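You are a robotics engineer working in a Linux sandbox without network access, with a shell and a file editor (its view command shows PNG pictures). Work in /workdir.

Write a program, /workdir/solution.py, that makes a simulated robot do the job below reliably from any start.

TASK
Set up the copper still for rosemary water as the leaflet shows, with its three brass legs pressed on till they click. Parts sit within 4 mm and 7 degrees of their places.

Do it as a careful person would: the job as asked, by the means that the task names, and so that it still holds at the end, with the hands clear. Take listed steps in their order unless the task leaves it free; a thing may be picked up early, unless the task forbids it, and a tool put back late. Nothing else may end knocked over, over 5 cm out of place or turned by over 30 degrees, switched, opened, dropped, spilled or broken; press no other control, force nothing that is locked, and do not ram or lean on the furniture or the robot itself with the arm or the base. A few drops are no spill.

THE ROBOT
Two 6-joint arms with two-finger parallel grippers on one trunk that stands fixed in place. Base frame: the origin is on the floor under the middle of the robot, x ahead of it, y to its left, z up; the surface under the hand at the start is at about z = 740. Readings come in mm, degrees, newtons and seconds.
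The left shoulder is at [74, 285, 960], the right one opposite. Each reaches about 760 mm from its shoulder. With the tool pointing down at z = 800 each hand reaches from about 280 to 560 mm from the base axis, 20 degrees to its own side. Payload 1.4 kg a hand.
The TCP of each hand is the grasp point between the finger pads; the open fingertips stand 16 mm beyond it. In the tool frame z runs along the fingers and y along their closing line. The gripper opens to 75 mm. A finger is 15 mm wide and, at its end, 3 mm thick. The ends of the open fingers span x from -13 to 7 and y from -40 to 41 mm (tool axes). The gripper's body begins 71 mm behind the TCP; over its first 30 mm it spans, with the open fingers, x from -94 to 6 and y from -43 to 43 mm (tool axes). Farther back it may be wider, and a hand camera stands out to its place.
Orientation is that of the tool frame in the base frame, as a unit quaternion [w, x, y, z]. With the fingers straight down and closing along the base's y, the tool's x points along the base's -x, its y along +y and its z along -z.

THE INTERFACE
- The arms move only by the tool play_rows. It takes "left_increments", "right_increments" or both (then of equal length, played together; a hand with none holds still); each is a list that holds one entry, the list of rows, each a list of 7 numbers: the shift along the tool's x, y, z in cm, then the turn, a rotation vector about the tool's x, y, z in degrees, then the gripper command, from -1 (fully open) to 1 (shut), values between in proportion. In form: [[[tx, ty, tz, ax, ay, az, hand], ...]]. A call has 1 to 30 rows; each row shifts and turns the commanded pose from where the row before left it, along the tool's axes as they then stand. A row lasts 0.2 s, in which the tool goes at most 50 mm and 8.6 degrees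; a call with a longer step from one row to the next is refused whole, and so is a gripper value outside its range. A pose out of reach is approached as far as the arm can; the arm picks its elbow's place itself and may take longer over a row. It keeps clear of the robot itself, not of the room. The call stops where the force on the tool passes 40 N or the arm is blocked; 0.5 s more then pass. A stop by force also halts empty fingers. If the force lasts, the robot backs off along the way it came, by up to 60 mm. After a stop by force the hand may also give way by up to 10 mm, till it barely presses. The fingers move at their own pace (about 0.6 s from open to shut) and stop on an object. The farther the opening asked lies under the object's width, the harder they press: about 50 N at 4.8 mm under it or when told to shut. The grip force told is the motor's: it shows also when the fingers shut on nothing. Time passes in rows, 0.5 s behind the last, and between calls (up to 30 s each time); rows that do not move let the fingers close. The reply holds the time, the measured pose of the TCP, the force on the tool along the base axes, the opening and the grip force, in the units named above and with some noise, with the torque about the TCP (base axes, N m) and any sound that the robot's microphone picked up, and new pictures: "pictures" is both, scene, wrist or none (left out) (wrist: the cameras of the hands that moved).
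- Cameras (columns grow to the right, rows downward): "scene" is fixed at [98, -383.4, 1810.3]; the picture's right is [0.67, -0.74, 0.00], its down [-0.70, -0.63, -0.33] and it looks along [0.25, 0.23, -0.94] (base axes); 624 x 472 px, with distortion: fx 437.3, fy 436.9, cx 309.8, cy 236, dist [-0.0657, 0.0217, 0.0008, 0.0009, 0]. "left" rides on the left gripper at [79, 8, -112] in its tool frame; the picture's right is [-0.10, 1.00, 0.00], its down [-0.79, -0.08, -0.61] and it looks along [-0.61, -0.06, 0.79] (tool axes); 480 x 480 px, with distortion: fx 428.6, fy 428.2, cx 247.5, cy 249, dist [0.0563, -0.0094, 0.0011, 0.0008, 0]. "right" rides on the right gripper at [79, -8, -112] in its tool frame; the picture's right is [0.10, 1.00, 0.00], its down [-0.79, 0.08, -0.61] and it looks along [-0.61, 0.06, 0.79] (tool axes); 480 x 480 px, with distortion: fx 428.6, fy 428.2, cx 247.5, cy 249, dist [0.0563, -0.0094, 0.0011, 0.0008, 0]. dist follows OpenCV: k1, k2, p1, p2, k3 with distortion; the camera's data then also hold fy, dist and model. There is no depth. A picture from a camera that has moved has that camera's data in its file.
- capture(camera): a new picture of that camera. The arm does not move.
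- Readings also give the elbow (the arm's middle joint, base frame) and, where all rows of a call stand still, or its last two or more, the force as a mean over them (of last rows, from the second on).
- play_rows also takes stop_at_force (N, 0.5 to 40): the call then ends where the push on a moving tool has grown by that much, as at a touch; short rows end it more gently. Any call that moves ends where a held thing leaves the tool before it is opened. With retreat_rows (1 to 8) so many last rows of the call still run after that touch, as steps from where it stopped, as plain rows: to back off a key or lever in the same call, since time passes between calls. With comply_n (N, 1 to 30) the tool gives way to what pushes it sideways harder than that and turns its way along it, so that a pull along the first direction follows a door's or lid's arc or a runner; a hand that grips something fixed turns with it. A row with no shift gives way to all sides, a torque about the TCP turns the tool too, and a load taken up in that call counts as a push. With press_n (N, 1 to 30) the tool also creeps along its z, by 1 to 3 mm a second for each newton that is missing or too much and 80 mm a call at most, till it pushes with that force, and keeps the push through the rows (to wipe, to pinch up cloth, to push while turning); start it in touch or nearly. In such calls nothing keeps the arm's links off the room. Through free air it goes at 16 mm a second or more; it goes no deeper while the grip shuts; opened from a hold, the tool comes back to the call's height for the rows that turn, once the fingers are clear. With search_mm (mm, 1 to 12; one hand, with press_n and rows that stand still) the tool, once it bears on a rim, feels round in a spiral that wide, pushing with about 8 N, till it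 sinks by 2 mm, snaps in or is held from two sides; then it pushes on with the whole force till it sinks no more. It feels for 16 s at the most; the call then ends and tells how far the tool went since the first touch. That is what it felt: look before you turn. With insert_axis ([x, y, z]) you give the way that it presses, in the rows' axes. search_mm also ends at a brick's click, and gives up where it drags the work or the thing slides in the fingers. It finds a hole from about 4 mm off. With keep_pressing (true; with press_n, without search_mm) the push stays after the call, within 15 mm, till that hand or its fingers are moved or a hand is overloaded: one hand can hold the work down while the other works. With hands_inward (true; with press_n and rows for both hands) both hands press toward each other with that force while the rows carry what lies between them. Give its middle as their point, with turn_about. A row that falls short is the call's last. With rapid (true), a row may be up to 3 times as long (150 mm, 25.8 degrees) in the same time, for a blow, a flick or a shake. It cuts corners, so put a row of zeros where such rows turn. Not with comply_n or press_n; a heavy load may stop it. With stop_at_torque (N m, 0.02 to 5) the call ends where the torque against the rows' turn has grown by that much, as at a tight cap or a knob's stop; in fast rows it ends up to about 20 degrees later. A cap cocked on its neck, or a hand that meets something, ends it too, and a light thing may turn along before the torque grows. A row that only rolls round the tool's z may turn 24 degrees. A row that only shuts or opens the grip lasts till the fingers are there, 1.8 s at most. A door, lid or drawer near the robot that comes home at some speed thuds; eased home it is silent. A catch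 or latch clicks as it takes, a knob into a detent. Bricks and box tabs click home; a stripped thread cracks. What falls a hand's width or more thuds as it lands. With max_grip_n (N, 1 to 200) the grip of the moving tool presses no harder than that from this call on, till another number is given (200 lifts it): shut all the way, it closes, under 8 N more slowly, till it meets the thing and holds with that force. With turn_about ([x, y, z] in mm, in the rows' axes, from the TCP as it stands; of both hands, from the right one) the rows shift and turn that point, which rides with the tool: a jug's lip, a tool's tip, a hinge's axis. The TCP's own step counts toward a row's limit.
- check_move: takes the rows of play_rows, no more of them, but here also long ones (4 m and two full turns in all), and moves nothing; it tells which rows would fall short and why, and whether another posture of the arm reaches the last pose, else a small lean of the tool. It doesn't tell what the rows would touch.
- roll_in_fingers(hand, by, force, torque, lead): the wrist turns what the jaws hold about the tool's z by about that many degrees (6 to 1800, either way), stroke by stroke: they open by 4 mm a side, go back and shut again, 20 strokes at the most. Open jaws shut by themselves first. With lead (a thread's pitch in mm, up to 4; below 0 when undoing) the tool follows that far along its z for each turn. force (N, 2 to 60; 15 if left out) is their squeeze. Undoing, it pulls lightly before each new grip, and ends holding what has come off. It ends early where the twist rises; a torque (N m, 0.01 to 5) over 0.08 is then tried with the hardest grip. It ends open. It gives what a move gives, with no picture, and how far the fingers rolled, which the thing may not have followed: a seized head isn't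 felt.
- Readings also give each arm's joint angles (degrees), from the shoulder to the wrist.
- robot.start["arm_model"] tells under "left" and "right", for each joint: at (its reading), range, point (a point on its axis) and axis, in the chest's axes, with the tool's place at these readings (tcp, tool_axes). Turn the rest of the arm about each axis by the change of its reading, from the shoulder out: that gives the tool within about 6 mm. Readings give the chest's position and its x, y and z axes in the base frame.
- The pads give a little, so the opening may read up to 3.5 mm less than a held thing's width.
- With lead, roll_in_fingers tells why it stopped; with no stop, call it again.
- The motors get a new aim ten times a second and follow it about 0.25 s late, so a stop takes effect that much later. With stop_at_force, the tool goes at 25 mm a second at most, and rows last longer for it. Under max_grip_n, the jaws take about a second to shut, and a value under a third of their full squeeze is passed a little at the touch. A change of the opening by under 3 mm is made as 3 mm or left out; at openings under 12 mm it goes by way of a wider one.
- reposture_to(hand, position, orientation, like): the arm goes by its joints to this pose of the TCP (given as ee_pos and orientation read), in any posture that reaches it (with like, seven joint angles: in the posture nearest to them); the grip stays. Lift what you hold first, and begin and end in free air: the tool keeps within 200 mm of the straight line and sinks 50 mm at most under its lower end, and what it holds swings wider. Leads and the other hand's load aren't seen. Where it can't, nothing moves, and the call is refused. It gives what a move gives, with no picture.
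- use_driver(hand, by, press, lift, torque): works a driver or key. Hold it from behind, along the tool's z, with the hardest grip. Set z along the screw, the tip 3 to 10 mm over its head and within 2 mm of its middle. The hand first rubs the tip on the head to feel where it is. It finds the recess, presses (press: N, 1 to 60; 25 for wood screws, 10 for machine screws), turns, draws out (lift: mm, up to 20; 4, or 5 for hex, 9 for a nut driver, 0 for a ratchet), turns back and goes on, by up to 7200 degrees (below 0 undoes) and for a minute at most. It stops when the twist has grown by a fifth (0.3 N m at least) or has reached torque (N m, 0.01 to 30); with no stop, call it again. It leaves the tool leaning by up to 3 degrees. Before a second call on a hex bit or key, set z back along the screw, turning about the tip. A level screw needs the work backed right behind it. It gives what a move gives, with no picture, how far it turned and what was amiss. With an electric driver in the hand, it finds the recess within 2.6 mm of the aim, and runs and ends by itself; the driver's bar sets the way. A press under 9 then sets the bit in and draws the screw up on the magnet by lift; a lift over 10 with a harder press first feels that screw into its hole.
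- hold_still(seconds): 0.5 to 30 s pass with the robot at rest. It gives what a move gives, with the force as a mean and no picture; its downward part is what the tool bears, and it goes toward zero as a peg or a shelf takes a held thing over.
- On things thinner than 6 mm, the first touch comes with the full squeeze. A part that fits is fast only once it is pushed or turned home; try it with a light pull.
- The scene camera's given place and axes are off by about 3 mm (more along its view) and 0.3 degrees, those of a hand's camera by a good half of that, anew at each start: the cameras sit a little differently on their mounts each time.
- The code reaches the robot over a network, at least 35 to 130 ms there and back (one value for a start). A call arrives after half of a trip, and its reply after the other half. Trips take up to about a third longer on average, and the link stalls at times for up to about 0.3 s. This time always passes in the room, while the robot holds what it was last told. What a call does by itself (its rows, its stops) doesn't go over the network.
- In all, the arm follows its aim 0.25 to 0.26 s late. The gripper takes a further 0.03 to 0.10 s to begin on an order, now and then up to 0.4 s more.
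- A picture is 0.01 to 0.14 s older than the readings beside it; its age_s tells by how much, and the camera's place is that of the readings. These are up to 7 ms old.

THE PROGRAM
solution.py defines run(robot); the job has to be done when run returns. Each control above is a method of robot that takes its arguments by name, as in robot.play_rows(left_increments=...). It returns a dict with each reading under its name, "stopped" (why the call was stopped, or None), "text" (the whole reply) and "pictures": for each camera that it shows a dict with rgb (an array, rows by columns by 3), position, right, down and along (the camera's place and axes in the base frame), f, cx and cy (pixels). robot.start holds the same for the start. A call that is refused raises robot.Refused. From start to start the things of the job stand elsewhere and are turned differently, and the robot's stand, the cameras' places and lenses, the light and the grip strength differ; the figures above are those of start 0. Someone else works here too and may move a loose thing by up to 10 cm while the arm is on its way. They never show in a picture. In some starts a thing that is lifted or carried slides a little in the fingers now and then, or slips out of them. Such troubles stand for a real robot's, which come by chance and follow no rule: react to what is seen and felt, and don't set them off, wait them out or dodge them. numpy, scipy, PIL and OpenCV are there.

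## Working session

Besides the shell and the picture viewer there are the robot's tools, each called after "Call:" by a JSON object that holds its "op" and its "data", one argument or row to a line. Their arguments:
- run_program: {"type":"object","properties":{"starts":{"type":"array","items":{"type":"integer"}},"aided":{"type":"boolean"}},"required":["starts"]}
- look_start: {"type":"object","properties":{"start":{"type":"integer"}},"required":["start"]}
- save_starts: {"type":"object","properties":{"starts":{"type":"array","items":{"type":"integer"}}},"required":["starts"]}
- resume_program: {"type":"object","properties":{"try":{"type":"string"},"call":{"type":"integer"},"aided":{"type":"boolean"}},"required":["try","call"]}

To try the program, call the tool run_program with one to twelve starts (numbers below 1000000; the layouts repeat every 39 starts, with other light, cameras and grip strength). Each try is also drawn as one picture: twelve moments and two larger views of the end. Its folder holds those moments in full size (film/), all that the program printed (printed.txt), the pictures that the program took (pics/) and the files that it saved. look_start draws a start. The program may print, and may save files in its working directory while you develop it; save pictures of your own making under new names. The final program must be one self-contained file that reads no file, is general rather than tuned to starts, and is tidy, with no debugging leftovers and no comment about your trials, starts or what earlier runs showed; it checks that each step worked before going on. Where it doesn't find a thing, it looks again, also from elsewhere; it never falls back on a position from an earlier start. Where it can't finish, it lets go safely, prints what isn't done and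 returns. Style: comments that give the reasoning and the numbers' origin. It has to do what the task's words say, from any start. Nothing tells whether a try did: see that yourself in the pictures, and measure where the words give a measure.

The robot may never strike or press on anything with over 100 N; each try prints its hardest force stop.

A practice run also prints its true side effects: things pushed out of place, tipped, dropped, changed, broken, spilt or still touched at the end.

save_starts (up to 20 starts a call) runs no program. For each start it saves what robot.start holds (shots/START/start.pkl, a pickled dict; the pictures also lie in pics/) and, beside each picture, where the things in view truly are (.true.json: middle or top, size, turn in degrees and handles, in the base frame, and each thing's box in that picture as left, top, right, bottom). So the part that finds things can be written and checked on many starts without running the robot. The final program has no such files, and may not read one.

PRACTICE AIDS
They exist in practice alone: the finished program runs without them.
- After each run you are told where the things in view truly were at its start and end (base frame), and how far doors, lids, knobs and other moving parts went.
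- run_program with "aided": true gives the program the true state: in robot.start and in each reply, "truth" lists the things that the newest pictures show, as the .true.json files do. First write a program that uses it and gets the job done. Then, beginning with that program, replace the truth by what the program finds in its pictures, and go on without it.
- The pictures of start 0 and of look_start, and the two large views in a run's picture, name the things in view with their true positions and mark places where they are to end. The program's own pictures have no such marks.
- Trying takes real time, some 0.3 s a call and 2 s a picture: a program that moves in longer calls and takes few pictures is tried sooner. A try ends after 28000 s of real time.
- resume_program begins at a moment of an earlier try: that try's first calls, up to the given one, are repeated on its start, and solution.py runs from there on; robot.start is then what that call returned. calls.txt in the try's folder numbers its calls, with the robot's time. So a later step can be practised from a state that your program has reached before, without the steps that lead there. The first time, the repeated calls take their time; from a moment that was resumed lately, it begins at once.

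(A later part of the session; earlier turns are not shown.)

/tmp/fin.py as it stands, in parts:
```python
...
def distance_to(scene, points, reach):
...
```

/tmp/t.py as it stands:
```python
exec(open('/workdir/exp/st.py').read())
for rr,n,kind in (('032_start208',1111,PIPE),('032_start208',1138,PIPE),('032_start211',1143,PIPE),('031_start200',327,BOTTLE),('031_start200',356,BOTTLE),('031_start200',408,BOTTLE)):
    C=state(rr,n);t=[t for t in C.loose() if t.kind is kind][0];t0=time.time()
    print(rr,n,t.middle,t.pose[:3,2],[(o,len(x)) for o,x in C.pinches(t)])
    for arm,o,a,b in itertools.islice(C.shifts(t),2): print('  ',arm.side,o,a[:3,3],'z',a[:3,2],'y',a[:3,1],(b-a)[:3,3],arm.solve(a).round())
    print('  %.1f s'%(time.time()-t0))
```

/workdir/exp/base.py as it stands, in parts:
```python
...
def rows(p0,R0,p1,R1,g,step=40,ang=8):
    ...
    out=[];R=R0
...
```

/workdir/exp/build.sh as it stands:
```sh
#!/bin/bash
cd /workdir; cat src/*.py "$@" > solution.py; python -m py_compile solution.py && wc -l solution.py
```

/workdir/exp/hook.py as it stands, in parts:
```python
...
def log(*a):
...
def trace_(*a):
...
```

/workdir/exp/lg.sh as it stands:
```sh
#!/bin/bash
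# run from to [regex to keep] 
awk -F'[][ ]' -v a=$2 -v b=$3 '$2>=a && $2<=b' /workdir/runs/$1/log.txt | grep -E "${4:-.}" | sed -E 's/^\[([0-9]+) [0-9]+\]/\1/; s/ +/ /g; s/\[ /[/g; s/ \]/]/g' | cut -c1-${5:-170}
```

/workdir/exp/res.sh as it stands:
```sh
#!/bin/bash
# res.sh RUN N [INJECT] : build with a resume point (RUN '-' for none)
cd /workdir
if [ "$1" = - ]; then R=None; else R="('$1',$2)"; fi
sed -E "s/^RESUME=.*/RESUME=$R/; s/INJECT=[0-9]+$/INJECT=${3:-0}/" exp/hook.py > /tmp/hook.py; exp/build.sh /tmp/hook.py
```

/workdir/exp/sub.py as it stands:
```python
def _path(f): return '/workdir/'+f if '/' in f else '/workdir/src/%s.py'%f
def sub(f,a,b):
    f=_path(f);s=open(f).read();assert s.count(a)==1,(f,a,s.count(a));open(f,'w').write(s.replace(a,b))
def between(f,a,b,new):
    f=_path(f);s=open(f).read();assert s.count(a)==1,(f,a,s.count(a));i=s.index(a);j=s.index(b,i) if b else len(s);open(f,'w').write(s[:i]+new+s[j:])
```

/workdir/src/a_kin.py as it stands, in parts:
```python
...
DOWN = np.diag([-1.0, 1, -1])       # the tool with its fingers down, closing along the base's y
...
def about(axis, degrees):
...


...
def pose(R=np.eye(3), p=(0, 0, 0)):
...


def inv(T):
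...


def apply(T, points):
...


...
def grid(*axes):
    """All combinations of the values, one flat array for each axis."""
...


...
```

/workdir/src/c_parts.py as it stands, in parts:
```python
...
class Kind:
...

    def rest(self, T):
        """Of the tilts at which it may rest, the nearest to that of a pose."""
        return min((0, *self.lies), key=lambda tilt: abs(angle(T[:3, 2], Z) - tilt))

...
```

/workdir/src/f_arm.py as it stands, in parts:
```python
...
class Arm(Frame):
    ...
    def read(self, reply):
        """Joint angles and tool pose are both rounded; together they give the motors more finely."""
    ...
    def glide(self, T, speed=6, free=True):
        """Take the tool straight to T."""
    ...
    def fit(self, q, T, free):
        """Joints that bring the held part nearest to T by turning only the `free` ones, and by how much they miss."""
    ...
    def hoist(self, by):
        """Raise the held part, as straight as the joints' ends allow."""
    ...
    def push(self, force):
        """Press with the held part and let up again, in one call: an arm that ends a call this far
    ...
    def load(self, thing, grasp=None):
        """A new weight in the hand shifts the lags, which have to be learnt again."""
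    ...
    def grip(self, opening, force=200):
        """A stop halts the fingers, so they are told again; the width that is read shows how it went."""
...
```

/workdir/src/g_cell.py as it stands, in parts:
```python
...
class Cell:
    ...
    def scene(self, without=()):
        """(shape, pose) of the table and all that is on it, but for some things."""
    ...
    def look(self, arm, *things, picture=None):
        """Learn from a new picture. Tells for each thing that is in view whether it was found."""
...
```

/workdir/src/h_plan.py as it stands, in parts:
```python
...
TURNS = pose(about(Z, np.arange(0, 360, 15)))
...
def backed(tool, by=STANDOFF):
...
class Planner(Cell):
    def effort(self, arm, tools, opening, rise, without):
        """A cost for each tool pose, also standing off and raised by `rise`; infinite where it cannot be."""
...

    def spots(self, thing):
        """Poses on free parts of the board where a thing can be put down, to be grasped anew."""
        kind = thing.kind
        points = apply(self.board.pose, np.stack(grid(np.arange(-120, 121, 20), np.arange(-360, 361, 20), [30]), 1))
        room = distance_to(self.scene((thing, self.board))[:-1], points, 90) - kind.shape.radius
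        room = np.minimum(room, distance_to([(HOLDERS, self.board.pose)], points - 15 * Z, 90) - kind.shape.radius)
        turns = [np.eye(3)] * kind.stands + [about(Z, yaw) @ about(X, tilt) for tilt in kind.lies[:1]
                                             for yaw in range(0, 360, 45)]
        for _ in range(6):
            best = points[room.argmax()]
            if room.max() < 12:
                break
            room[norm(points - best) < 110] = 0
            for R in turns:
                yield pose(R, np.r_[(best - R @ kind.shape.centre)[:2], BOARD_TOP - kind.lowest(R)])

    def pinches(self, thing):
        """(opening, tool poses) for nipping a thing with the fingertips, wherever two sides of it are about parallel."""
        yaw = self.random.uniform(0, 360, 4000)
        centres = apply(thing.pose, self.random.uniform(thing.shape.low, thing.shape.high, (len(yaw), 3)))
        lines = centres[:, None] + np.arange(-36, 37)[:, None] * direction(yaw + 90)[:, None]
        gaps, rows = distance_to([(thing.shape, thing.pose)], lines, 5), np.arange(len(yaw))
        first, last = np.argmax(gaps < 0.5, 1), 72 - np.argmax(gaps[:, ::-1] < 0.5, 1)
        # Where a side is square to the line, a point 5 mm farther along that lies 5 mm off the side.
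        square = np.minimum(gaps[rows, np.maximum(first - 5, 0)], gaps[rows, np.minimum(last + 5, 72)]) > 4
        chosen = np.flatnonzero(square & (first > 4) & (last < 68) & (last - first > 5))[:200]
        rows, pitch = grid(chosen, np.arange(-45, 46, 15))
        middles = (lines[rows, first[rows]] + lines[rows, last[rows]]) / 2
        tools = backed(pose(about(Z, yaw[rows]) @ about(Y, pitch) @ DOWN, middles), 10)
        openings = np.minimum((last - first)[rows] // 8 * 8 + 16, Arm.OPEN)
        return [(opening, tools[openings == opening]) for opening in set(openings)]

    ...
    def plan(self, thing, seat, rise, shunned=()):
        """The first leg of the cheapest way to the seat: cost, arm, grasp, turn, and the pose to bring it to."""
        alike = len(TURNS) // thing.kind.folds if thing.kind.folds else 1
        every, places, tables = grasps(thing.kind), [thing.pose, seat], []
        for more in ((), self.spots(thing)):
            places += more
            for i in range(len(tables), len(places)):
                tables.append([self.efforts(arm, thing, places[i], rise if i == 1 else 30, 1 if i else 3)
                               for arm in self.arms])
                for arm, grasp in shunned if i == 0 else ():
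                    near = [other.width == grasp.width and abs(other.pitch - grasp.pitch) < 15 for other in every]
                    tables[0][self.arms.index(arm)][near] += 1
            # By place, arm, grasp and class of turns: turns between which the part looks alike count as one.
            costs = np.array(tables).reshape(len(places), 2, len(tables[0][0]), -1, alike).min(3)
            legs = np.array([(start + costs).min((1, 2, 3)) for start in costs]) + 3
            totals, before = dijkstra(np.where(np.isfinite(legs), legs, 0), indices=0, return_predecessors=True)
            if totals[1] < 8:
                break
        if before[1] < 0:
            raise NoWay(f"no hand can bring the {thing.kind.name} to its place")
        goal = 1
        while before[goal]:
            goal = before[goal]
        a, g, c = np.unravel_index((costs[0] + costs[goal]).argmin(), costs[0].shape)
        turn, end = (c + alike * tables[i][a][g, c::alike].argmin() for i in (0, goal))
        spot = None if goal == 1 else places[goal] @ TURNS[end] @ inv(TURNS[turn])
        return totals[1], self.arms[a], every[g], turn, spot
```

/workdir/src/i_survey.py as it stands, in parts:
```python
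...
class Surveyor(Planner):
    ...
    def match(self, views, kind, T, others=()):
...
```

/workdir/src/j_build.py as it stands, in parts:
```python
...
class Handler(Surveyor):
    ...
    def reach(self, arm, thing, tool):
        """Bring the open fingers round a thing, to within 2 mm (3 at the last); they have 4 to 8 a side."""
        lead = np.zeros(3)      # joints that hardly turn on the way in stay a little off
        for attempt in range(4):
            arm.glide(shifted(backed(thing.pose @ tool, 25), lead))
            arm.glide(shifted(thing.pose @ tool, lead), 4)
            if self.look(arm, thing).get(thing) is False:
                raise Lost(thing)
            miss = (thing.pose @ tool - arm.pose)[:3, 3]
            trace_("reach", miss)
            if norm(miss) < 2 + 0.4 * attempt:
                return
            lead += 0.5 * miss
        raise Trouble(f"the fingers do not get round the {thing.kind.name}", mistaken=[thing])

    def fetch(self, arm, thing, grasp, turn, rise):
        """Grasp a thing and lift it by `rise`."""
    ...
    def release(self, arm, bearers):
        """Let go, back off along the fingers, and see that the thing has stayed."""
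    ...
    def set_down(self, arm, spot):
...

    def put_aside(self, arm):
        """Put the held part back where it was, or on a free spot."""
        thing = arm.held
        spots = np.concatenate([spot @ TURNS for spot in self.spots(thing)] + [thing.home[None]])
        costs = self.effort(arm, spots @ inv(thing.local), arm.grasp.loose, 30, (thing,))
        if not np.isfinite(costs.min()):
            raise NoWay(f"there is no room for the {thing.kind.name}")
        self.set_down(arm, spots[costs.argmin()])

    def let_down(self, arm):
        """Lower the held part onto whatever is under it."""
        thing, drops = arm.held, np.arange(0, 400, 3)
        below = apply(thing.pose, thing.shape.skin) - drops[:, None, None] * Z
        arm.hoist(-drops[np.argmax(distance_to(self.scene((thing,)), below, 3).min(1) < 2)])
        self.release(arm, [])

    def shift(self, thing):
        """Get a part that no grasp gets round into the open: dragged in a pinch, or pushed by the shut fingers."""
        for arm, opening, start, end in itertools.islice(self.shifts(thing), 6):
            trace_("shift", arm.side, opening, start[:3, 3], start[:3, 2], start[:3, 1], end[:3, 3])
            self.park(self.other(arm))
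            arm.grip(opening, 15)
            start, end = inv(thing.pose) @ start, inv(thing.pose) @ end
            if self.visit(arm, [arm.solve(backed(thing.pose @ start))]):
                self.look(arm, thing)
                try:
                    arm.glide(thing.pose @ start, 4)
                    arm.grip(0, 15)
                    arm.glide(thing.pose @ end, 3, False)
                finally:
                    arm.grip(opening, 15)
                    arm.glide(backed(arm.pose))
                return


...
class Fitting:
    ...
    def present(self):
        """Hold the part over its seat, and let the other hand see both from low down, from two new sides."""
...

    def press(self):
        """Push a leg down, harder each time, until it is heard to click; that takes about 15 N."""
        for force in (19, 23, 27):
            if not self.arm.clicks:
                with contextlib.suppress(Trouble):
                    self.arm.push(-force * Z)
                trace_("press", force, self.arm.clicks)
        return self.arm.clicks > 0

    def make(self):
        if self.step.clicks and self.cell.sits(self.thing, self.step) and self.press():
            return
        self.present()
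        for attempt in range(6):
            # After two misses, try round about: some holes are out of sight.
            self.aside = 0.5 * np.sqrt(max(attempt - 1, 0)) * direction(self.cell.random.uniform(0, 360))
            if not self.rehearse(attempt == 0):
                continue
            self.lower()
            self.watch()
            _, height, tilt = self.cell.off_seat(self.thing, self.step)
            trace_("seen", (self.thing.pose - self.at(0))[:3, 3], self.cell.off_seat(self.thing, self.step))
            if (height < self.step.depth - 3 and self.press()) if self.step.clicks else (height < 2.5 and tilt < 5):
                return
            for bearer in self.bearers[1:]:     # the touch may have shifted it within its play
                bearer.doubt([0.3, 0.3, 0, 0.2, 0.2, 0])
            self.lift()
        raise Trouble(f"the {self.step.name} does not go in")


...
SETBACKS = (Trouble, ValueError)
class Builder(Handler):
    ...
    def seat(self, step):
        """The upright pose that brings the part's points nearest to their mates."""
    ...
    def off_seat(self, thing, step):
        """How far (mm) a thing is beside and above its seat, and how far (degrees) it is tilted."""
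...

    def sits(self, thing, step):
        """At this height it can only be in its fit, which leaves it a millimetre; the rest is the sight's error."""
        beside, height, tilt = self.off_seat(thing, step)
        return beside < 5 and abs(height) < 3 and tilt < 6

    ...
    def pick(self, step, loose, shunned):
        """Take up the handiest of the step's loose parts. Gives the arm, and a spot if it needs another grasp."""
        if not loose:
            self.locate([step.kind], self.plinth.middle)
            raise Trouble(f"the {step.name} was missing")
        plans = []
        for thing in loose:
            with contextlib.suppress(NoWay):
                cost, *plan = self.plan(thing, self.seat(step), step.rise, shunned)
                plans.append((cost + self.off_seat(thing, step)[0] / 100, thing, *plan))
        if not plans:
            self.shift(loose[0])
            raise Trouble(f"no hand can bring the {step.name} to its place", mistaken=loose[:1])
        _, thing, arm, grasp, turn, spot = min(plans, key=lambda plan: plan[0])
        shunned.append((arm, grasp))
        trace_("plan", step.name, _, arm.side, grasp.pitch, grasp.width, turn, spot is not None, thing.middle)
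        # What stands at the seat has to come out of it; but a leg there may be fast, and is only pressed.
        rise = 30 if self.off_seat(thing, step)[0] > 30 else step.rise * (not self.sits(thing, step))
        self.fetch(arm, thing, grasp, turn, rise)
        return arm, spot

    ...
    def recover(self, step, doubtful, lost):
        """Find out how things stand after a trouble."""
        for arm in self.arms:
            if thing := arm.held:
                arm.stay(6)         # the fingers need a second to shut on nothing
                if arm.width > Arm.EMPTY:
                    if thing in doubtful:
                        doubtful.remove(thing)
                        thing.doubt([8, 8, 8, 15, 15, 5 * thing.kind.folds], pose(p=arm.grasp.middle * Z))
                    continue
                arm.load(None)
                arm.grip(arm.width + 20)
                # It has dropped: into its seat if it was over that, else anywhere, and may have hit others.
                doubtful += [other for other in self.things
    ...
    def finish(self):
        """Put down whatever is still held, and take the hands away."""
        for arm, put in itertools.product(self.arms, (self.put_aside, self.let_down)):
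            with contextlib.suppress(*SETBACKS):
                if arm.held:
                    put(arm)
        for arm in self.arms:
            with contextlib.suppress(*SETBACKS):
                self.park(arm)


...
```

```bash
cd /workdir; python - <<'EOF'
import pickle,numpy as np
np.set_printoptions(precision=1,suppress=True,linewidth=200)
L=pickle.load(open('/workdir/runs/036_start200/log.pkl','rb'))
for c in L['replies']:
    if 498<=c['n']<=560:
        a,r=c['args'],c['r'];rows=a.get('left_increments')
        T=[(t['name'][-6:],[int(x) for x in t['centre']],t['tilt']) for t in r.get('truth') or [] if 'boiler' in t['name'] or 'seal' in t['name'] and t['centre'][2]>790] if r.get('pictures') else ''
        if T or (rows and len(rows[0])>4) or r['stopped']: print(c['n'],len(rows[0]) if rows else '-',np.array(r['left_ee_pos']),r['left_gripper_width'],np.array(r['left_force']),r['stopped'] or '',r.get('heard') or '',T)
EOF
exp/lg.sh 036_start200 505 556 'see' 110
```

```text
498 1 [468.2 149.2 857.1] 7.3 [2.6 0.2 0.6]   [('boiler', [464, 122, 803], 0), ('d seal', [463, 122, 845], 1)]
499 - [468.1 149.2 857.1] 7.3 [2.3 0.  0. ]   [('boiler', [464, 122, 803], 0), ('d seal', [463, 122, 845], 1)]
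500 5 [467.1 148.6 872.5] 7.3 [-5.9  2.5 -1.7]   
501 10 [469.3 148.5 852.7] 7.3 [ 2.7 -0.2  3.4]   
502 1 [469.3 148.5 852.6] 7.3 [ 2.2 -1.1  3.8]   [('boiler', [464, 122, 803], 0), ('d seal', [465, 122, 842], 3)]
503 - [469.3 148.5 852.6] 7.3 [ 2.4 -0.2  4.9]   [('boiler', [464, 122, 803], 0), ('d seal', [465, 122, 842], 3)]
504 6 [469.7 149.6 849.4] 7.3 [ 4.9 -2.   6.3]   
505 1 [469.2 148.7 849.3] 7.3 [ 2.8 -1.2  6.2]   [('boiler', [464, 122, 803], 0), ('d seal', [465, 122, 839], 3)]
506 - [469.2 148.7 849.2] 7.3 [ 2.6 -1.2  6.2]   [('boiler', [464, 122, 803], 0), ('d seal', [465, 122, 839], 3)]
507 6 [464.  150.3 860.8] 7.3 [ 0.6 -0.2 -4.1]   
508 1 [464.  150.3 860.8] 7.3 [ 0.   0.1 -3.9]   [('boiler', [459, 126, 812], 3), ('d seal', [459, 124, 849], 3)]
509 - [464.1 150.2 861. ] 7.3 [ 0.6  0.  -3.4]   [('boiler', [459, 127, 812], 4), ('d seal', [459, 124, 849], 3)]
516 5 [469.7 149.4 857.9] 7.3 [ 0.1 -0.1 -0.5]   
517 1 [469.7 149.4 857.8] 7.3 [0.4 0.2 0.9]   [('boiler', [464, 128, 808], 8), ('d seal', [464, 123, 845], 1)]
518 - [469.7 149.5 857.7] 7.3 [0.1 0.  1.8]   [('boiler', [464, 128, 808], 7), ('d seal', [464, 123, 845], 1)]
519 5 [467.2 150.6 870.7] 7.3 [-0.4  0.1 -3.8]   
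523 6 [469.4 148.9 857.7] 7.3 [-0.5 -0.2  0.1]   
524 1 [469.4 148.9 857.7] 7.3 [0.3 0.4 1. ]   [('boiler', [464, 127, 808], 7), ('d seal', [464, 122, 845], 1)]
525 - [469.4 148.9 857.7] 7.3 [ 0.7 -1.   0. ]   [('boiler', [464, 127, 808], 7), ('d seal', [464, 122, 845], 1)]
526 5 [467.1 149.6 873.5] 7.3 [-0.6  0.1 -3.1]   
527 10 [470.  148.8 855.9] 7.3 [ 1.8 -1.   5.8]   
528 1 [470.  148.8 855.8] 7.3 [2.6 0.2 4.4]   [('boiler', [465, 126, 807], 6), ('d seal', [465, 122, 844], 1)]
529 - [470.  148.8 855.7] 7.3 [ 0.6 -0.9  4. ]   [('boiler', [465, 126, 807], 6), ('d seal', [465, 122, 844], 1)]
530 7 [469.9 148.4 855.2] 7.3 [ 2.7 -1.9  7.3]   
531 1 [469.8 148.4 855.2] 7.3 [ 2.5 -0.8  6.3]   [('boiler', [465, 126, 807], 6), ('d seal', [465, 122, 843], 1)]
532 - [469.9 148.4 855.2] 7.3 [ 2.2 -1.   7. ]   [('boiler', [465, 126, 807], 6), ('d seal', [465, 122, 843], 1)]
533 8 [469.9 148.2 854.8] 7.3 [ 2.9 -2.5  7.4]   
534 1 [469.8 148.2 854.7] 7.3 [ 2.3 -0.4  7.5]   [('boiler', [465, 126, 807], 6), ('d seal', [465, 122, 843], 1)]
535 - [469.8 148.  854.4] 7.3 [ 2.7 -1.5  7.3]   [('boiler', [465, 126, 807], 6), ('d seal', [465, 122, 842], 1)]
536 6 [468.8 148.4 872. ] 7.3 [ 1.1  0.  -2.7]   
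537 6 [468.9 148.3 872.1] 7.3 [ 0.1  1.  -3.8]   
538 28 [ 297.6  367.8 1088.2] 7.3 [ 1.4 -1.1 -0.6]   
542 - [ 297.2  367.8 1088.1] 7.3 [ 1.2 -0.5 -2. ]   [('boiler', [318, 353, 1047], 16), ('d seal', [309, 348, 1081], 17)]
546 - [ 297.2  367.9 1088.2] 7.3 [ 1.  -0.2 -1.5]   [('boiler', [317, 354, 1047], 16), ('d seal', [309, 348, 1081], 17)]
549 - [ 297.1  368.  1088.3] 7.3 [ 0.8 -1.5 -2.2]   [('boiler', [317, 354, 1047], 16), ('d seal', [309, 348, 1081], 17)]
550 28 [334.9 323.7 821.4] 7.3 [-5.4  1.  25.3]   
552 1 [335.4 323.7 821.7] 7.3 [-3.8  0.2 24.5]   [('boiler', [343, 303, 783], 0), ('d seal', [344, 302, 816], 0)]
553 23 [337.3 324.5 823.9] 7.3 [-3.3  0.5 21.7]   
555 6 [337.3 324.9 824.6] 7.3 [-0.6 -0.7  1.6]   
556 12 [389.9 402.1 833.8] 7.3 [-2.6 -1.6 -1.3]   
557 11 [459.9 424.6 822.7] 7.3 [-3.9 -1.9 15. ]   
559 1 [460.1 424.6 822.6] 7.3 [-4.9 -2.6 14.2]   [('boiler', [470, 403, 783], 0), ('d seal', [471, 402, 816], 1)]
560 23 [492.9 435.6 817.3] 7.7 [-6.9 -2.7 26.3]   
505 see l plinth q 0.51 e 0.55 n 174 chi 4 [-0.5 -0.1 -0.3 -0. 0.1 0.]
505 see l boiler q 0.68 e 0.72 n 200 chi 1 [0.1 0. 0. 0. -0. 0.2]
505 see l seal q 0.78 e 0.82 n 211 chi 0 [-0.3 -0. 0.1 -0.1 0.5 -0.1]
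506 see r boiler q 0.63 e 0.64 n 184 chi 2 [0.1 0. -0.1 0. -0. 0.2]
506 see r seal q 0.71 e 0.79 n 235 chi 0 [0.1 0. 0. -0.1 -0.1 -0.]
506 seen [0.3 -0.82 3.01] [0.87 3.01 2.79]
508 see l plinth q 0.34 e 0.38 n 195 chi 6 [0.3 0.9 0.5 0.1 -0.1 0.]
508 see l plinth q 0.34 e 0.38 n 200 chi 1 [0.5 1.1 0.3 0.1 -0. 0.1]
508 see l boiler q 0.28 e 0.29 n 191 chi 17 [0.2 -1.2 0.2 0.2 -0.1 0.1]
508 see l seal q 0.70 e 0.76 n 235 chi 0 [-0.1 0. -0.1 0.1 0.2 -0.]
509 see r boiler q 0.19 e 0.20 n 260 chi 0 [0.2 -0.1 -0. 0. -0.1 -0.1]
509 see r boiler q 0.26 e 0.26 n 176 chi 10 [-6.4 17.5 0. -0. -0. -0.5]
509 see r seal q 0.64 e 0.73 n 207 chi 1 [0.3 -0.1 -0.2 -0.1 -0.2 0.]
517 see l plinth q 0.35 e 0.42 n 151 chi 1 [0.4 -0.3 0.1 -0. -0. -0.1]
517 see l plinth q 0.36 e 0.44 n 148 chi 0 [0.4 -0.3 0.1 0. -0. -0.]
517 see l boiler q 0.26 e 0.28 n 201 chi 1 [0.2 0.1 0. -0.1 -0. 0.1]
517 see l seal q 0.68 e 0.74 n 237 chi 1 [-0.3 0.1 -0.2 0.6 0.5 -0.]
518 see r boiler q 0.29 e 0.29 n 164 chi 3 [-0.5 0.1 -0. 0. -0.1 -0.]
518 see r boiler q 0.28 e 0.28 n 154 chi 10 [-8.8 16.6 0. 0. 0.1 0.4]
518 see r seal q 0.68 e 0.78 n 263 chi 1 [0.3 -0. -0.2 0.1 -0.1 0.]
524 see l plinth q 0.40 e 0.47 n 143 chi 0 [0.1 0.2 0.1 0. -0. -0.]
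524 see l plinth q 0.40 e 0.47 n 144 chi 0 [0.2 0.2 0. 0. 0. -0.1]
524 see l boiler q 0.25 e 0.27 n 199 chi 1 [0.2 -0.1 0. 0. 0.1 -0.1]
524 see l seal q 0.67 e 0.72 n 237 chi 0 [-0.2 0. 0.1 0.1 0.2 -0.]
525 see r boiler q 0.25 e 0.25 n 153 chi 1 [-0.2 0.1 0. -0. -0.1 -0.]
525 see r boiler q 0.23 e 0.23 n 154 chi 6 [-5.4 12.1 -0. -0.1 0.2 -0.3]
525 see r seal q 0.68 e 0.78 n 262 chi 0 [0.2 -0.1 -0.2 0. -0.1 0.]
528 see l plinth q 0.46 e 0.51 n 138 chi 1 [-0. -0.4 -0.2 -0. 0. -0.]
528 see l boiler q 0.21 e 0.23 n 197 chi 1 [0.1 -0.2 0. 0.1 0. -0.]
528 see l seal q 0.70 e 0.75 n 237 chi 0 [-0.1 0.1 0.2 0.1 0.2 -0.]
529 see r boiler q 0.24 e 0.25 n 149 chi 0 [0. -0. 0. 0. 0.1 0.]
529 see r boiler q 0.36 e 0.36 n 150 chi 2 [-1.3 7.3 0. 0.1 -0.1 -0.8]
529 see r seal q 0.66 e 0.76 n 269 chi 1 [0.1 -0.1 -0.3 -0.1 -0.1 0.]
531 see l plinth q 0.46 e 0.51 n 140 chi 2 [-0.1 -0.2 -0.3 -0. 0. -0.]
531 see l boiler q 0.21 e 0.23 n 197 chi 2 [0.3 -0.3 0. 0.1 0. 0.1]
531 see l seal q 0.71 e 0.76 n 236 chi 0 [-0.1 0. 0.2 0. 0.1 -0.1]
532 see r boiler q 0.26 e 0.26 n 166 chi 2 [0.2 -0.2 -0.1 -0.1 0.2 -0.]
532 see r boiler q 0.28 e 0.29 n 150 chi 5 [-4.8 12. 0. 0. 0.1 0.2]
532 see r seal q 0.64 e 0.75 n 269 chi 1 [0.2 -0. -0.1 -0.1 -0.1 0.]
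534 see l plinth q 0.45 e 0.50 n 143 chi 1 [-0.1 0.1 -0.1 0. 0. 0.]
534 see l plinth q 0.46 e 0.51 n 143 chi 0 [-0.2 0. -0. 0. -0. -0.]
534 see l boiler q 0.22 e 0.24 n 196 chi 1 [0.1 -0.2 -0. 0.1 0. -0.]
534 see l seal q 0.72 e 0.78 n 236 chi 0 [-0.2 0.1 0.2 0. 0.2 -0.]
535 see r boiler q 0.25 e 0.25 n 173 chi 1 [0. 0.1 0. 0.1 0.2 0.]
535 see r boiler q 0.38 e 0.39 n 148 chi 6 [-5.2 14. 0. 0. -0. -0.4]
535 see r seal q 0.65 e 0.77 n 269 chi 1 [0.3 -0.1 -0.3 0. -0.2 0.]
542 see r plinth q 0.73 e 0.78 n 256 chi 3 [0.2 0.5 0.4 0. 0. -0.1]
542 see r boiler q 0.03 e 0.15 n 255 chi 2 [-0.4 -0. 0.1 0. -0.1 0.]
542 see r boiler q 0.07 e 0.35 n 338 chi 6 [4.9 -14.4 2.2 -5.1 -3.1 -0.]
546 see r plinth q 0.74 e 0.79 n 283 chi 2 [0.3 0.3 0.5 0. -0. -0.1]
546 see r boiler q 0.03 e 0.13 n 248 chi 0 [0.1 -0.1 0. 0.1 -0. -0.]
546 see r boiler q 0.07 e 0.22 n 254 chi 13 [-2.5 -5.3 -8.9 4.9 -10. 0.]
549 see r plinth q 0.68 e 0.73 n 288 chi 3 [-0.4 -0.8 -0.9 -0.2 0. 0.]
549 see r boiler q 0.02 e 0.10 n 249 chi 0 [0.1 0.1 0.1 -0. 0. -0.]
549 see r boiler q 0.05 e 0.22 n 246 chi 4 [3. 7.4 -6.3 1.6 -1.1 -0.]
552 see l seal q 0.53 e 0.61 n 235 chi 25 [-0.4 -0.3 1.8 -1.7 4.3 -0.]
552 see l seal q 0.53 e 0.62 n 234 chi 1 [-0.8 -0.2 2.2 -2. 4.8 -0.]
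```

```bash
cd /workdir; cat > exp/seen.py <<'EOF'
import glob,sys,re,collections,numpy as np
depth={'boiler':7,'bottle':7,'lower seal':8,'drip cone':11,'column':12,'herb basket':47,'upper seal':8,'dome':12,'leg':12,'cradle':9,'cooler':12,'coil':18,'pipe':11,'thermometer':14}
S=collections.defaultdict(list);Rl=collections.defaultdict(list)
for d in sorted(sum([glob.glob('/workdir/runs/%s_start*'%r) for r in sys.argv[1:]],[])):
    try: log=open(d+'/log.txt').read().split('\n')
    except: continue
    step=None
    for l in log:
        m=re.match(r'\[(\d+) \d+\] plan ([a-z ]+?)( \d)? [\d.]+ (left|right)',l)
        if m: step=m.group(2)
        m=re.match(r'\[(\d+) \d+\] seen \[.*\] \[(.*)\]',l)
        if m: S[step].append((d.split('/')[-1],int(m.group(1)),*map(float,m.group(2).split())))
        m=re.match(r'\[(\d+) \d+\] released .*\[(.*)\]',l)
        if m: Rl[step].append(list(map(float,m.group(2).split())))
for k,v in S.items():
    h=np.array([x[3] for x in v]);t=np.array([x[4] for x in v])
    bad=[x for x in v if (x[3]>=2.5 or x[4]>=5) and (k!='leg' or x[3]>9)]
    print(k,len(v),'depth',depth[k],'h med %.1f p90 %.1f'%(np.median(h),np.percentile(h,90)),'| bad',' '.join('%.1f/%.0f'%(x[3],x[4]) for x in bad))
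EOF
python exp/seen.py 029 03?
```

```text
boiler 26 depth 7 h med 0.5 p90 0.7 | bad 
bottle 28 depth 7 h med 0.1 p90 2.0 | bad 3.6/1 3.6/1
lower seal 36 depth 8 h med 0.9 p90 4.0 | bad 2.5/1 2.6/1 3.6/1 3.4/0 4.0/1 4.2/0 5.8/4 4.0/0 3.1/0 4.1/1 3.0/3
drip cone 25 depth 11 h med 0.1 p90 0.3 | bad 
column 31 depth 12 h med 0.1 p90 8.9 | bad 7.7/0 8.9/1 7.4/1 11.0/1 11.9/1 11.5/1
herb basket 25 depth 47 h med -0.6 p90 0.4 | bad 
upper seal 26 depth 8 h med 0.4 p90 2.3 | bad 2.6/1 3.0/1
dome 25 depth 12 h med 0.0 p90 0.4 | bad 2.6/0
leg 72 depth 12 h med 1.0 p90 1.2 | bad 
cradle 24 depth 9 h med 0.1 p90 0.3 | bad 
cooler 24 depth 12 h med 0.1 p90 0.4 | bad 
coil 24 depth 18 h med 0.4 p90 0.5 | bad 8.5/8
pipe 26 depth 11 h med 0.1 p90 7.7 | bad 7.9/1 7.0/1 8.0/1 7.5/1 10.5/1
thermometer 21 depth 14 h med 0.3 p90 0.5 | bad 
```

```bash
cd /workdir; python exp/seen.py 031 032 | grep -E "seal|bottle|column|pipe|dome"; for r in runs/031_* runs/032_*; do echo -n "$(basename $r): "; awk '/plan lower seal/{f=1} /plan drip/{f=0} f' $r/log.txt | grep -E "plan|down|released|seen" | sed -E 's/^\[[0-9]+ [0-9]+\] //; s/\[ +/[/g; s/ +\]/]/g; s/ +/ /g' | awk '/^plan/{printf "%s p%s |",$5,$6} /^down/{printf " d%.1f/%.0f(%.0fN)",$7,$8+0,$11+0} /^seen/{printf " SEEN%.1f",$6} /^released/{printf " REL%.1f",$5}'; echo; done
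```

```text
bottle 13 depth 7 h med -0.1 p90 0.3 | bad 
lower seal 13 depth 8 h med 0.3 p90 0.7 | bad 
column 13 depth 12 h med 0.0 p90 0.2 | bad 
upper seal 15 depth 8 h med 0.3 p90 2.4 | bad 2.6/1 3.0/1
dome 13 depth 12 h med -0.0 p90 0.2 | bad 
pipe 11 depth 11 h med -0.1 p90 0.4 | bad 10.5/1
031_start200: 
031_start201: left p20 | d-0.4/1(3N) SEEN0.1 REL0.0
031_start202: right p30 | d0.7/0(1N) SEEN0.5 REL-0.0
031_start203: left p20 | d-0.5/0(2N) SEEN-0.1 REL-0.1
031_start204: left p50 | d6.0/1(3N) d-0.2/1(2N) SEEN0.3 REL0.3
031_start205: left p20 | d0.1/1(6N) SEEN0.4 REL-0.2
032_start206: left p20 | d0.3/0(2N) SEEN0.3 REL-0.2
032_start207: left p20 | d-0.4/0(4N) SEEN-0.1 REL-0.1
032_start208: left p20 |left p40 | d0.6/0(2N) SEEN0.8 REL-0.0
032_start209: left p30 |right p30 | d0.1/0(2N) SEEN0.1 REL-0.1
032_start210: left p20 | d0.3/1(1N) SEEN0.2 REL-0.2
032_start211: left p30 |left p50 | d-0.5/0(3N) SEEN-0.0 REL-0.3
032_start212: left p10 | d2.4/1(2N) SEEN2.3 REL-0.1
032_start213: left p20 | d-0.0/1(3N) SEEN0.4 REL0.2
```

```bash
cd /workdir; python - <<'EOF'
import pickle,numpy as np
np.set_printoptions(precision=1,suppress=True,linewidth=200)
for rr,h,a0,a1,nm in (('035_start208','right',1112,1124,'pipe'),('036_start200','left',333,341,'bottle'),('036_start200','right',344,352,'bottle')):
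  L=pickle.load(open('/workdir/runs/%s/log.pkl'%rr,'rb'))
  for c in L['replies']:
    if a0<=c['n']<=a1:
        a,r=c['args'],c['r'];rows=a.get(h+'_increments')
        T=[([int(x) for x in t['centre']],t['tilt'],t['yaw']) for t in r.get('truth') or [] if nm in t['name']] if r.get('pictures') else ''
        if rows: print(c['n'],len(rows[0]),np.array(r[h+'_ee_pos']),r[h+'_gripper_width'],np.array(r[h+'_force']),(r['stopped'] or '')[:30],T)
EOF
```

```text
1112 2 [376.  -78.9 917.4] 23.9 [2.3 1.6 0.3]  
1113 27 [377.9  13.7 830.8] 23.9 [ 2.3  0.9 -1. ]  
1115 1 [378.3  14.2 831. ] 23.9 [ 1.9  1.7 -0.4]  [([427, -56, 773], 86, -93.0)]
1116 12 [400.1  19.3 792.3] 23.9 [-4.1 -3.3  1.8]  
1117 2 [400.8  20.6 793.3] 0.0 [-1.2  0.  -0.5]  
1118 29 [317.8  40.2 793.3] 0.0 [ 1.8  1.6 -1.3]  
1119 2 [317.7  39.9 793.1] 23.9 [ 2.   3.2 -0.5]  
1120 9 [296.7  34.3 831.9] 23.9 [ 3.1  4.7 -1.8]  
1121 28 [ 327.6 -366.9 1095.1] 23.9 [ 1.2  0.4 -0.6]  
334 1 [193.2 -44.9 831.6] 39.0 [-1.4  2.1  0.5]  [([155, -48, 757], 91, -92.0)]
335 13 [181.2 -43.3 788.7] 39.0 [ 0.2 -0.5  1.5]  
336 2 [178.9 -42.6 786.6] 29.2 [-2.1  2.5  1.7]  
337 29 [208.8 -47.8 793.2] 7.9 [-1.4  2.9  2.1] stopped in row 12 (left hand): 
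339 2 [209.1 -48.3 793.7] 40.0 [ 0.9 -0.6 -0.9]  
340 9 [219.5 -47.4 833.4] 40.0 [-1.  -0.6 -1.7]  
341 28 [ 305.6  370.9 1088.8] 40.0 [2.2 0.2 1.5]  
344 28 [179.6 -42.1 820.3] 40.0 [ 0.5 -0.9  1.1]  
346 1 [179.7 -41.9 820.5] 40.0 [-1.5 -1.9  0.6]  [([170, -52, 757], 90, -90.0)]
347 12 [172.8 -39.3 780.7] 40.0 [ 1.1 -0.7  1.1]  
348 2 [172.4 -39.3 780. ] 32.5 [0.7 0.8 1.4]  
349 28 [250.9 -60.7 788.7] 32.5 [-3.4 -1.4  1.1]  
350 2 [251.6 -61.9 788.4] 39.5 [-2.7 -1.   0.5]  
351 9 [264.3 -62.8 830. ] 39.5 [-0.6  0.7 -1.8]  
352 8 [263.2 -63.1 879.5] 39.5 [ 0.2  0.6 -2.5]  
```

```bash
cd /workdir; cat > /tmp/e.py <<'EOF'
exec(open('/workdir/exp/sub.py').read())
# press what sticks
between('j_build','    def press(self):','        self.present()\n','''    def press(self):
        """A leg is pushed, harder each time, until it is heard to click; that takes about 15 N.
        Any other part is pushed only if it sticks, and slides down the rest when it is let go."""
        for force in (19, 23, 27) if self.step.clicks else (15,) * bool(self.height > 2.5):
            if not self.arm.clicks:
                with contextlib.suppress(Trouble):
                    self.arm.push(-force * Z)
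                trace_("press", force, self.arm.clicks)
        return self.arm.clicks > 0 or not self.step.clicks

    def make(self):
        if self.cell.engaged(self.thing, self.step) and self.press():
            return
''')
sub('j_build','''            _, height, tilt = self.cell.off_seat(self.thing, self.step)
''','')
sub('j_build','''            if (height < self.step.depth - 3 and self.press()) if self.step.clicks else (height < 2.5 and tilt < 5):
''','''            if self.cell.engaged(self.thing, self.step) and self.press():
''')
sub('j_build','''    def sits(self, thing, step):
''','''    def engaged(self, thing, step):
        """Whether it is past the chamfer of each fit. If it sticks there, a pull would lift what bears it."""
        beside, _, tilt = self.off_seat(thing, step)
        heights = [((thing.pose - self.seat(step)) @ [*point, 1])[2] for _, _, point in step.mates]
        return beside < 5 and -3 < max(heights) < min(step.depth - 3, 5) and tilt < 7

    def sits(self, thing, step):
''')
sub('j_build','''        # What stands at the seat has to come out of it; but a leg there may be fast, and is only pressed.
        rise = 30 if self.off_seat(thing, step)[0] > 30 else step.rise * (not self.sits(thing, step))
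        self.fetch(arm, thing, grasp, turn, rise)
''','''        # What stands at the seat has to come out of it, unless a press may do; a leg there may even be fast.
        stays = self.engaged(thing, step) and (step.clicks or len(shunned) < 4)
        self.fetch(arm, thing, grasp, turn, 0 if stays else step.rise if self.off_seat(thing, step)[0] < 30 else 30)
''')
# putting aside
between('j_build','    def put_aside(self, arm):','    def shift(self','''    def put_aside(self, arm):
        """Put the held part on a free spot or where it was; failing that, onto whatever is under it."""
        thing = arm.held
        resting = [spot @ turn for spot in self.spots(thing, thing.kind.rests()) for turn in TURNS] + [thing.home]
        for spots in resting, list(self.spots(thing, TURNS[:, :3, :3] @ thing.home[:3, :3])) or resting:
            costs = self.effort(arm, np.array(spots) @ inv(thing.local), arm.grasp.loose, 30, (thing,))
            if np.isfinite(costs.min()):
                with contextlib.suppress(NoWay):
                    return self.set_down(arm, spots[costs.argmin()])
        drops = np.arange(0, 400, 3)
        below = apply(thing.pose, thing.shape.skin) - drops[:, None, None] * Z
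        arm.hoist(-drops[np.argmax(distance_to(self.scene((thing,)), below, 3).min(1) < 2)])
        self.release(arm, [])

''')
sub('j_build','''        for arm, put in itertools.product(self.arms, (self.put_aside, self.let_down)):
            with contextlib.suppress(*SETBACKS):
                if arm.held:
                    put(arm)
''','''        for arm in self.arms:
            with contextlib.suppress(*SETBACKS):
                if arm.held:
                    self.put_aside(arm)
''')
sub('h_plan','''    def spots(self, thing):
        """Poses on free parts of the board where a thing can be put down, to be grasped anew."""''','''    def spots(self, thing, turns):
        """Poses on free parts of the board where a thing can be put down in these turns, to be grasped anew."""''')
sub('h_plan','''        turns = [np.eye(3)] * kind.stands + [about(Z, yaw) @ about(X, tilt) for tilt in kind.lies[:1]
                                             for yaw in range(0, 360, 45)]
''','')
sub('h_plan','self.spots(thing)):','self.spots(thing, thing.kind.rests())):')
sub('c_parts','''    def rest(self, T):''','''    def rests(self):
        """The turns in which it is put down."""
        return [np.eye(3)] * self.stands + [
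            about(Z, yaw) @ about(X, tilt) for tilt in self.lies[:1] for yaw in range(0, 360, 45)]

    def rest(self, T):''')
# pinches
sub('h_plan','''gaps[rows, np.minimum(last + 5, 72)]) > 4
''','''gaps[rows, np.minimum(last + 5, 72)]) > 4.3
''')
sub('h_plan','''        chosen = np.flatnonzero(square & (first > 4) & (last < 68) & (last - first > 5))[:200]
        rows, pitch = grid(chosen, np.arange(-45, 46, 15))
        middles = (lines[rows, first[rows]] + lines[rows, last[rows]]) / 2
        tools = backed(pose(about(Z, yaw[rows]) @ about(Y, pitch) @ DOWN, middles), 10)
''','''        chosen = np.flatnonzero(square & (first > 4) & (last < 68) & (last - first > 5))[:200]
        rows, pitch = grid(chosen, np.arange(-45, 46, 15))
        middles = (lines[rows, first[rows]] + lines[rows, last[rows]]) / 2
        tools = backed(pose(about(Z, yaw[rows]) @ about(Y, pitch) @ DOWN, middles), 6)      # the tips go 9 mm beyond
''')
sub('h_plan','''        """(opening, tool poses) for nipping a thing with the fingertips, wherever two sides of it are about parallel."""''',
'''        """(opening, tool poses) for taking hold of a thing wherever two of its sides are about parallel."""''')
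sub('j_build','''                self.look(arm, thing)
                try:
                    arm.glide(thing.pose @ start, 4)
                    arm.grip(0, 15)
''','''                self.look(arm, thing)
                try:
                    self.reach(arm, thing, start)
                    arm.grip(0, thing.kind.squeeze)
''')
EOF
python /tmp/e.py; python /tmp/t.py | cut -c1-130 | grep -v "^03"; exp/res.sh 032_start208 1111
```

```text
   right 32 [ 398.6  -118.93  776.08] z [ 0.44 -0.24 -0.87] y [-0.49 -0.87  0.  ] [-77.27  20.71   3.  ] [  46.   35.  123.   14. 
   right 32 [ 398.6  -118.93  776.08] z [ 0.44 -0.24 -0.87] y [-0.49 -0.87  0.  ] [-69.28  40.     3.  ] [  46.   35.  123.   14. 
  2.3 s
   right 32 [406.79  14.19 775.67] z [ 0.47 -0.17 -0.87] y [-0.34 -0.94  0.  ] [-77.27  20.71   3.  ] [  57.   49.   96.   29.  11
   left 24 [409.78  13.19 776.2 ] z [ 0.5  -0.01 -0.87] y [0.02 1.   0.  ] [-69.28  40.     3.  ] [-43.  42.  98.  17.  71. -38.]
  1.6 s
   right 24 [415.28 -24.97 782.52] z [ 0.49  0.11 -0.87] y [-0.22  0.97  0.  ] [-80.   0.   3.] [ 40.  37. 105.  11. 103.  24.]
   right 24 [415.28 -24.97 782.52] z [ 0.49  0.11 -0.87] y [-0.22  0.97  0.  ] [-77.27  20.71   3.  ] [ 40.  37. 105.  11. 103.  2
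  1.6 s
   left 40 [176.17 -51.39 771.27] z [-0.26  0.01 -0.97] y [0.03 1.   0.  ] [ 77.27 -20.71   8.15] [-59.  48.  91.  50. 103. -56.]
   left 40 [176.17 -51.39 771.27] z [-0.26  0.01 -0.97] y [0.03 1.   0.  ] [80.    0.    8.15] [-59.  48.  91.  50. 103. -56.]
  3.8 s
   right 40 [176.76 -52.47 774.25] z [-0.26  0.01 -0.97] y [0.03 1.   0.  ] [ 77.27 -20.71   5.12] [ 51.  31. 121.  37.  78.  52.]
   left 40 [176.76 -52.47 774.25] z [-0.26  0.01 -0.97] y [0.03 1.   0.  ] [80.    0.    5.12] [-59.  48.  90.  50. 103. -56.]
  3.3 s
   left 40 [176.73 -51.58 772.2 ] z [-0.26  0.01 -0.97] y [0.03 1.   0.  ] [ 77.27 -20.71   7.19] [-59.  48.  91.  50. 103. -56.]
   left 40 [176.73 -51.58 772.2 ] z [-0.26  0.01 -0.97] y [0.03 1.   0.  ] [ 34.64 -20.     3.  ] [-59.  48.  91.  50. 103. -56.]
  3.4 s
2553 solution.py
```

Call:
{"op": "resume_program", "data": {
  "try": "032_start208",
  "call": 1111,
  "aided": true
}}

```text
start 208: the program ran to its end; ended at 2924 s after 282 calls; force stops 0; side effects: none; picture: runs/037_start208/film.png
truly, at the start (base frame, mm): still plinth middle [493.0, -40.0, 764.0], turned -90.0 degrees; copper boiler middle [553.0, 182.0, 783.0], turned -90.0 degrees; red seal middle [438.0, 185.0, 753.0], turned -90.0 degrees; copper column middle [617.0, 341.0, 779.0], turned -50.0 degrees; herb basket middle [369.0, 202.0, 780.0], turned -118.0 degrees; red seal middle [409.0, 298.0, 753.0], turned 73.0 degrees; copper dome middle [419.0, 394.0, 771.0], turned 160.0 degrees; blue bottle middle [305.0, 29.0, 775.0], turned -74.0 degrees; drip cone middle [405.0, -385.0, 764.0], turned -1.0 degrees; cooler cradle middle [531.0, -252.0, 756.0], turned -107.0 degrees; copper cooler middle [498.0, -473.0, 770.0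], turned 1.0 degrees; copper coil middle [394.0, -452.0, 787.0], turned -161.0 degrees; arched pipe middle [353.0, -40.0, 785.0], turned -90.0 degrees; dial thermometer middle [501.0, -348.0, 763.0], turned 132.0 degrees; brass leg middle [433.0, -230.0, 798.0], turned -90.0 degrees; brass leg middle [433.0, -276.0, 798.0], turned -90.0 degrees
truly, at the end (base frame, mm): still plinth middle [493.0, -40.0, 764.0], turned -90.0 degrees; copper boiler middle [494.0, 27.0, 803.0], turned -108.0 degrees; red seal middle [494.0, 28.0, 835.0], turned -99.0 degrees; copper column middle [495.0, 27.0, 860.0], turned -83.0 degrees; red seal middle [495.0, 27.0, 888.0], turned 44.0 degrees; copper dome middle [495.0, 26.0, 913.0], turned 119.0 degrees; blue bottle middle [494.0, -106.0, 795.0], turned -105.0 degrees; drip cone middle [494.0, -106.0, 827.0], turned 46.0 degrees; cooler cradle middle [493.0, -113.0, 869.0], turned -89.0 degrees; copper cooler middle [493.0, -105.0, 895.0], turned 59.0 degrees; copper coil middle [493.0, -105.0, 898.0], turned -159.0 degrees; arched pipe middle [392.0, -40.0, 760.0], turned -83.0 degrees; dial thermometer middle [550.0, -310.0, 763.0], turned 129.0 degrees; brass leg middle [493.0, -152.0, 819.0], turned -89.0 degrees; brass leg middle [533.0, -83.0, 819.0], turned -62.0 degrees; brass leg middle [453.0, -83.0, 819.0], turned -61.0 degrees
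pipe: the right arm stopped: stopped in row 27 (right hand): the held thing left the tool; the commanded pose is now the measured one
  at 1123
pipe: the pipe is not where it was
  at 1133
pipe: no hand can bring the pipe to its place
  at 1169
pipe: no hand can bring the pipe to its place
  at 1191
pipe: no hand can bring the pipe to its place
  at 1213
pipe: no hand can bring the pipe to its place
  at 1235
pipe: no hand can bring the pipe to its place
  at 1257
pipe: no hand can bring the pipe to its place
  at 1279
pipe: no hand can bring the pipe to its place
  at 1301
pipe: no hand can bring the pipe to its place
  at 1323
pipe: no hand can bring the pipe to its place
  at 1345
pipe: no hand can bring the pipe to its place
  at 1368
undone: ['pipe', 'thermometer']
```

```bash
cd /workdir; ls; ls src; wc -l src/*; cat exp/final.sh; cat exp/res.sh; exp/lg.sh 037_start208 1111 1200 'plan|TROUB|finds|shift|reach' 200 | head -50
```

```text
__pycache__
exp
geo.py
old
pics
runs
shots
solution.py
src
start0
v
a_kin.py
b_shape.py
c_parts.py
d_pic.py
d_search.py
e_belief.py
f_arm.py
g_cell.py
h_plan.py
i_survey.py
j_build.py
   182 src/a_kin.py
   240 src/b_shape.py
   152 src/c_parts.py
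   273 src/d_pic.py
   136 src/d_search.py
    75 src/e_belief.py
   264 src/f_arm.py
   233 src/g_cell.py
   180 src/h_plan.py
   255 src/i_survey.py
   454 src/j_build.py
  2444 total
#!/bin/bash
cd /workdir; cat src/*.py | grep -v '^ *trace_(' > solution.py; python -m py_compile solution.py && wc -l solution.py
#!/bin/bash
# res.sh RUN N [INJECT] : build with a resume point (RUN '-' for none)
cd /workdir
if [ "$1" = - ]; then R=None; else R="('$1',$2)"; fi
sed -E "s/^RESUME=.*/RESUME=$R/; s/INJECT=[0-9]+$/INJECT=${3:-0}/" exp/hook.py > /tmp/hook.py; exp/build.sh /tmp/hook.py
1111 shift right 24 [400.88 16.87 776.82] [0.44 -0.23 -0.87] [-0.46 -0.89 0.] [323.61 37.58 779.82]
1118 reach [-0.26 -0.35 -0.79]
1123 TROUBLE the right arm stopped: stopped in row 27 (right hand): the held thing left the tool; the commanded pose is now the measured one
1123 shift right 32 [397.82 -118.91 774.95] [0.44 -0.24 -0.87] [-0.49 -0.87 0.] [320.54 -98.21 777.95]
1133 TROUBLE the pipe is not where it was
1169 finds pipe 0.66/302 [388. -39. 759.] 100;
1169 TROUBLE no hand can bring the pipe to its place
1191 finds pipe 0.62/235 [388. -40. 759.] 100;
1191 TROUBLE no hand can bring the pipe to its place
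```

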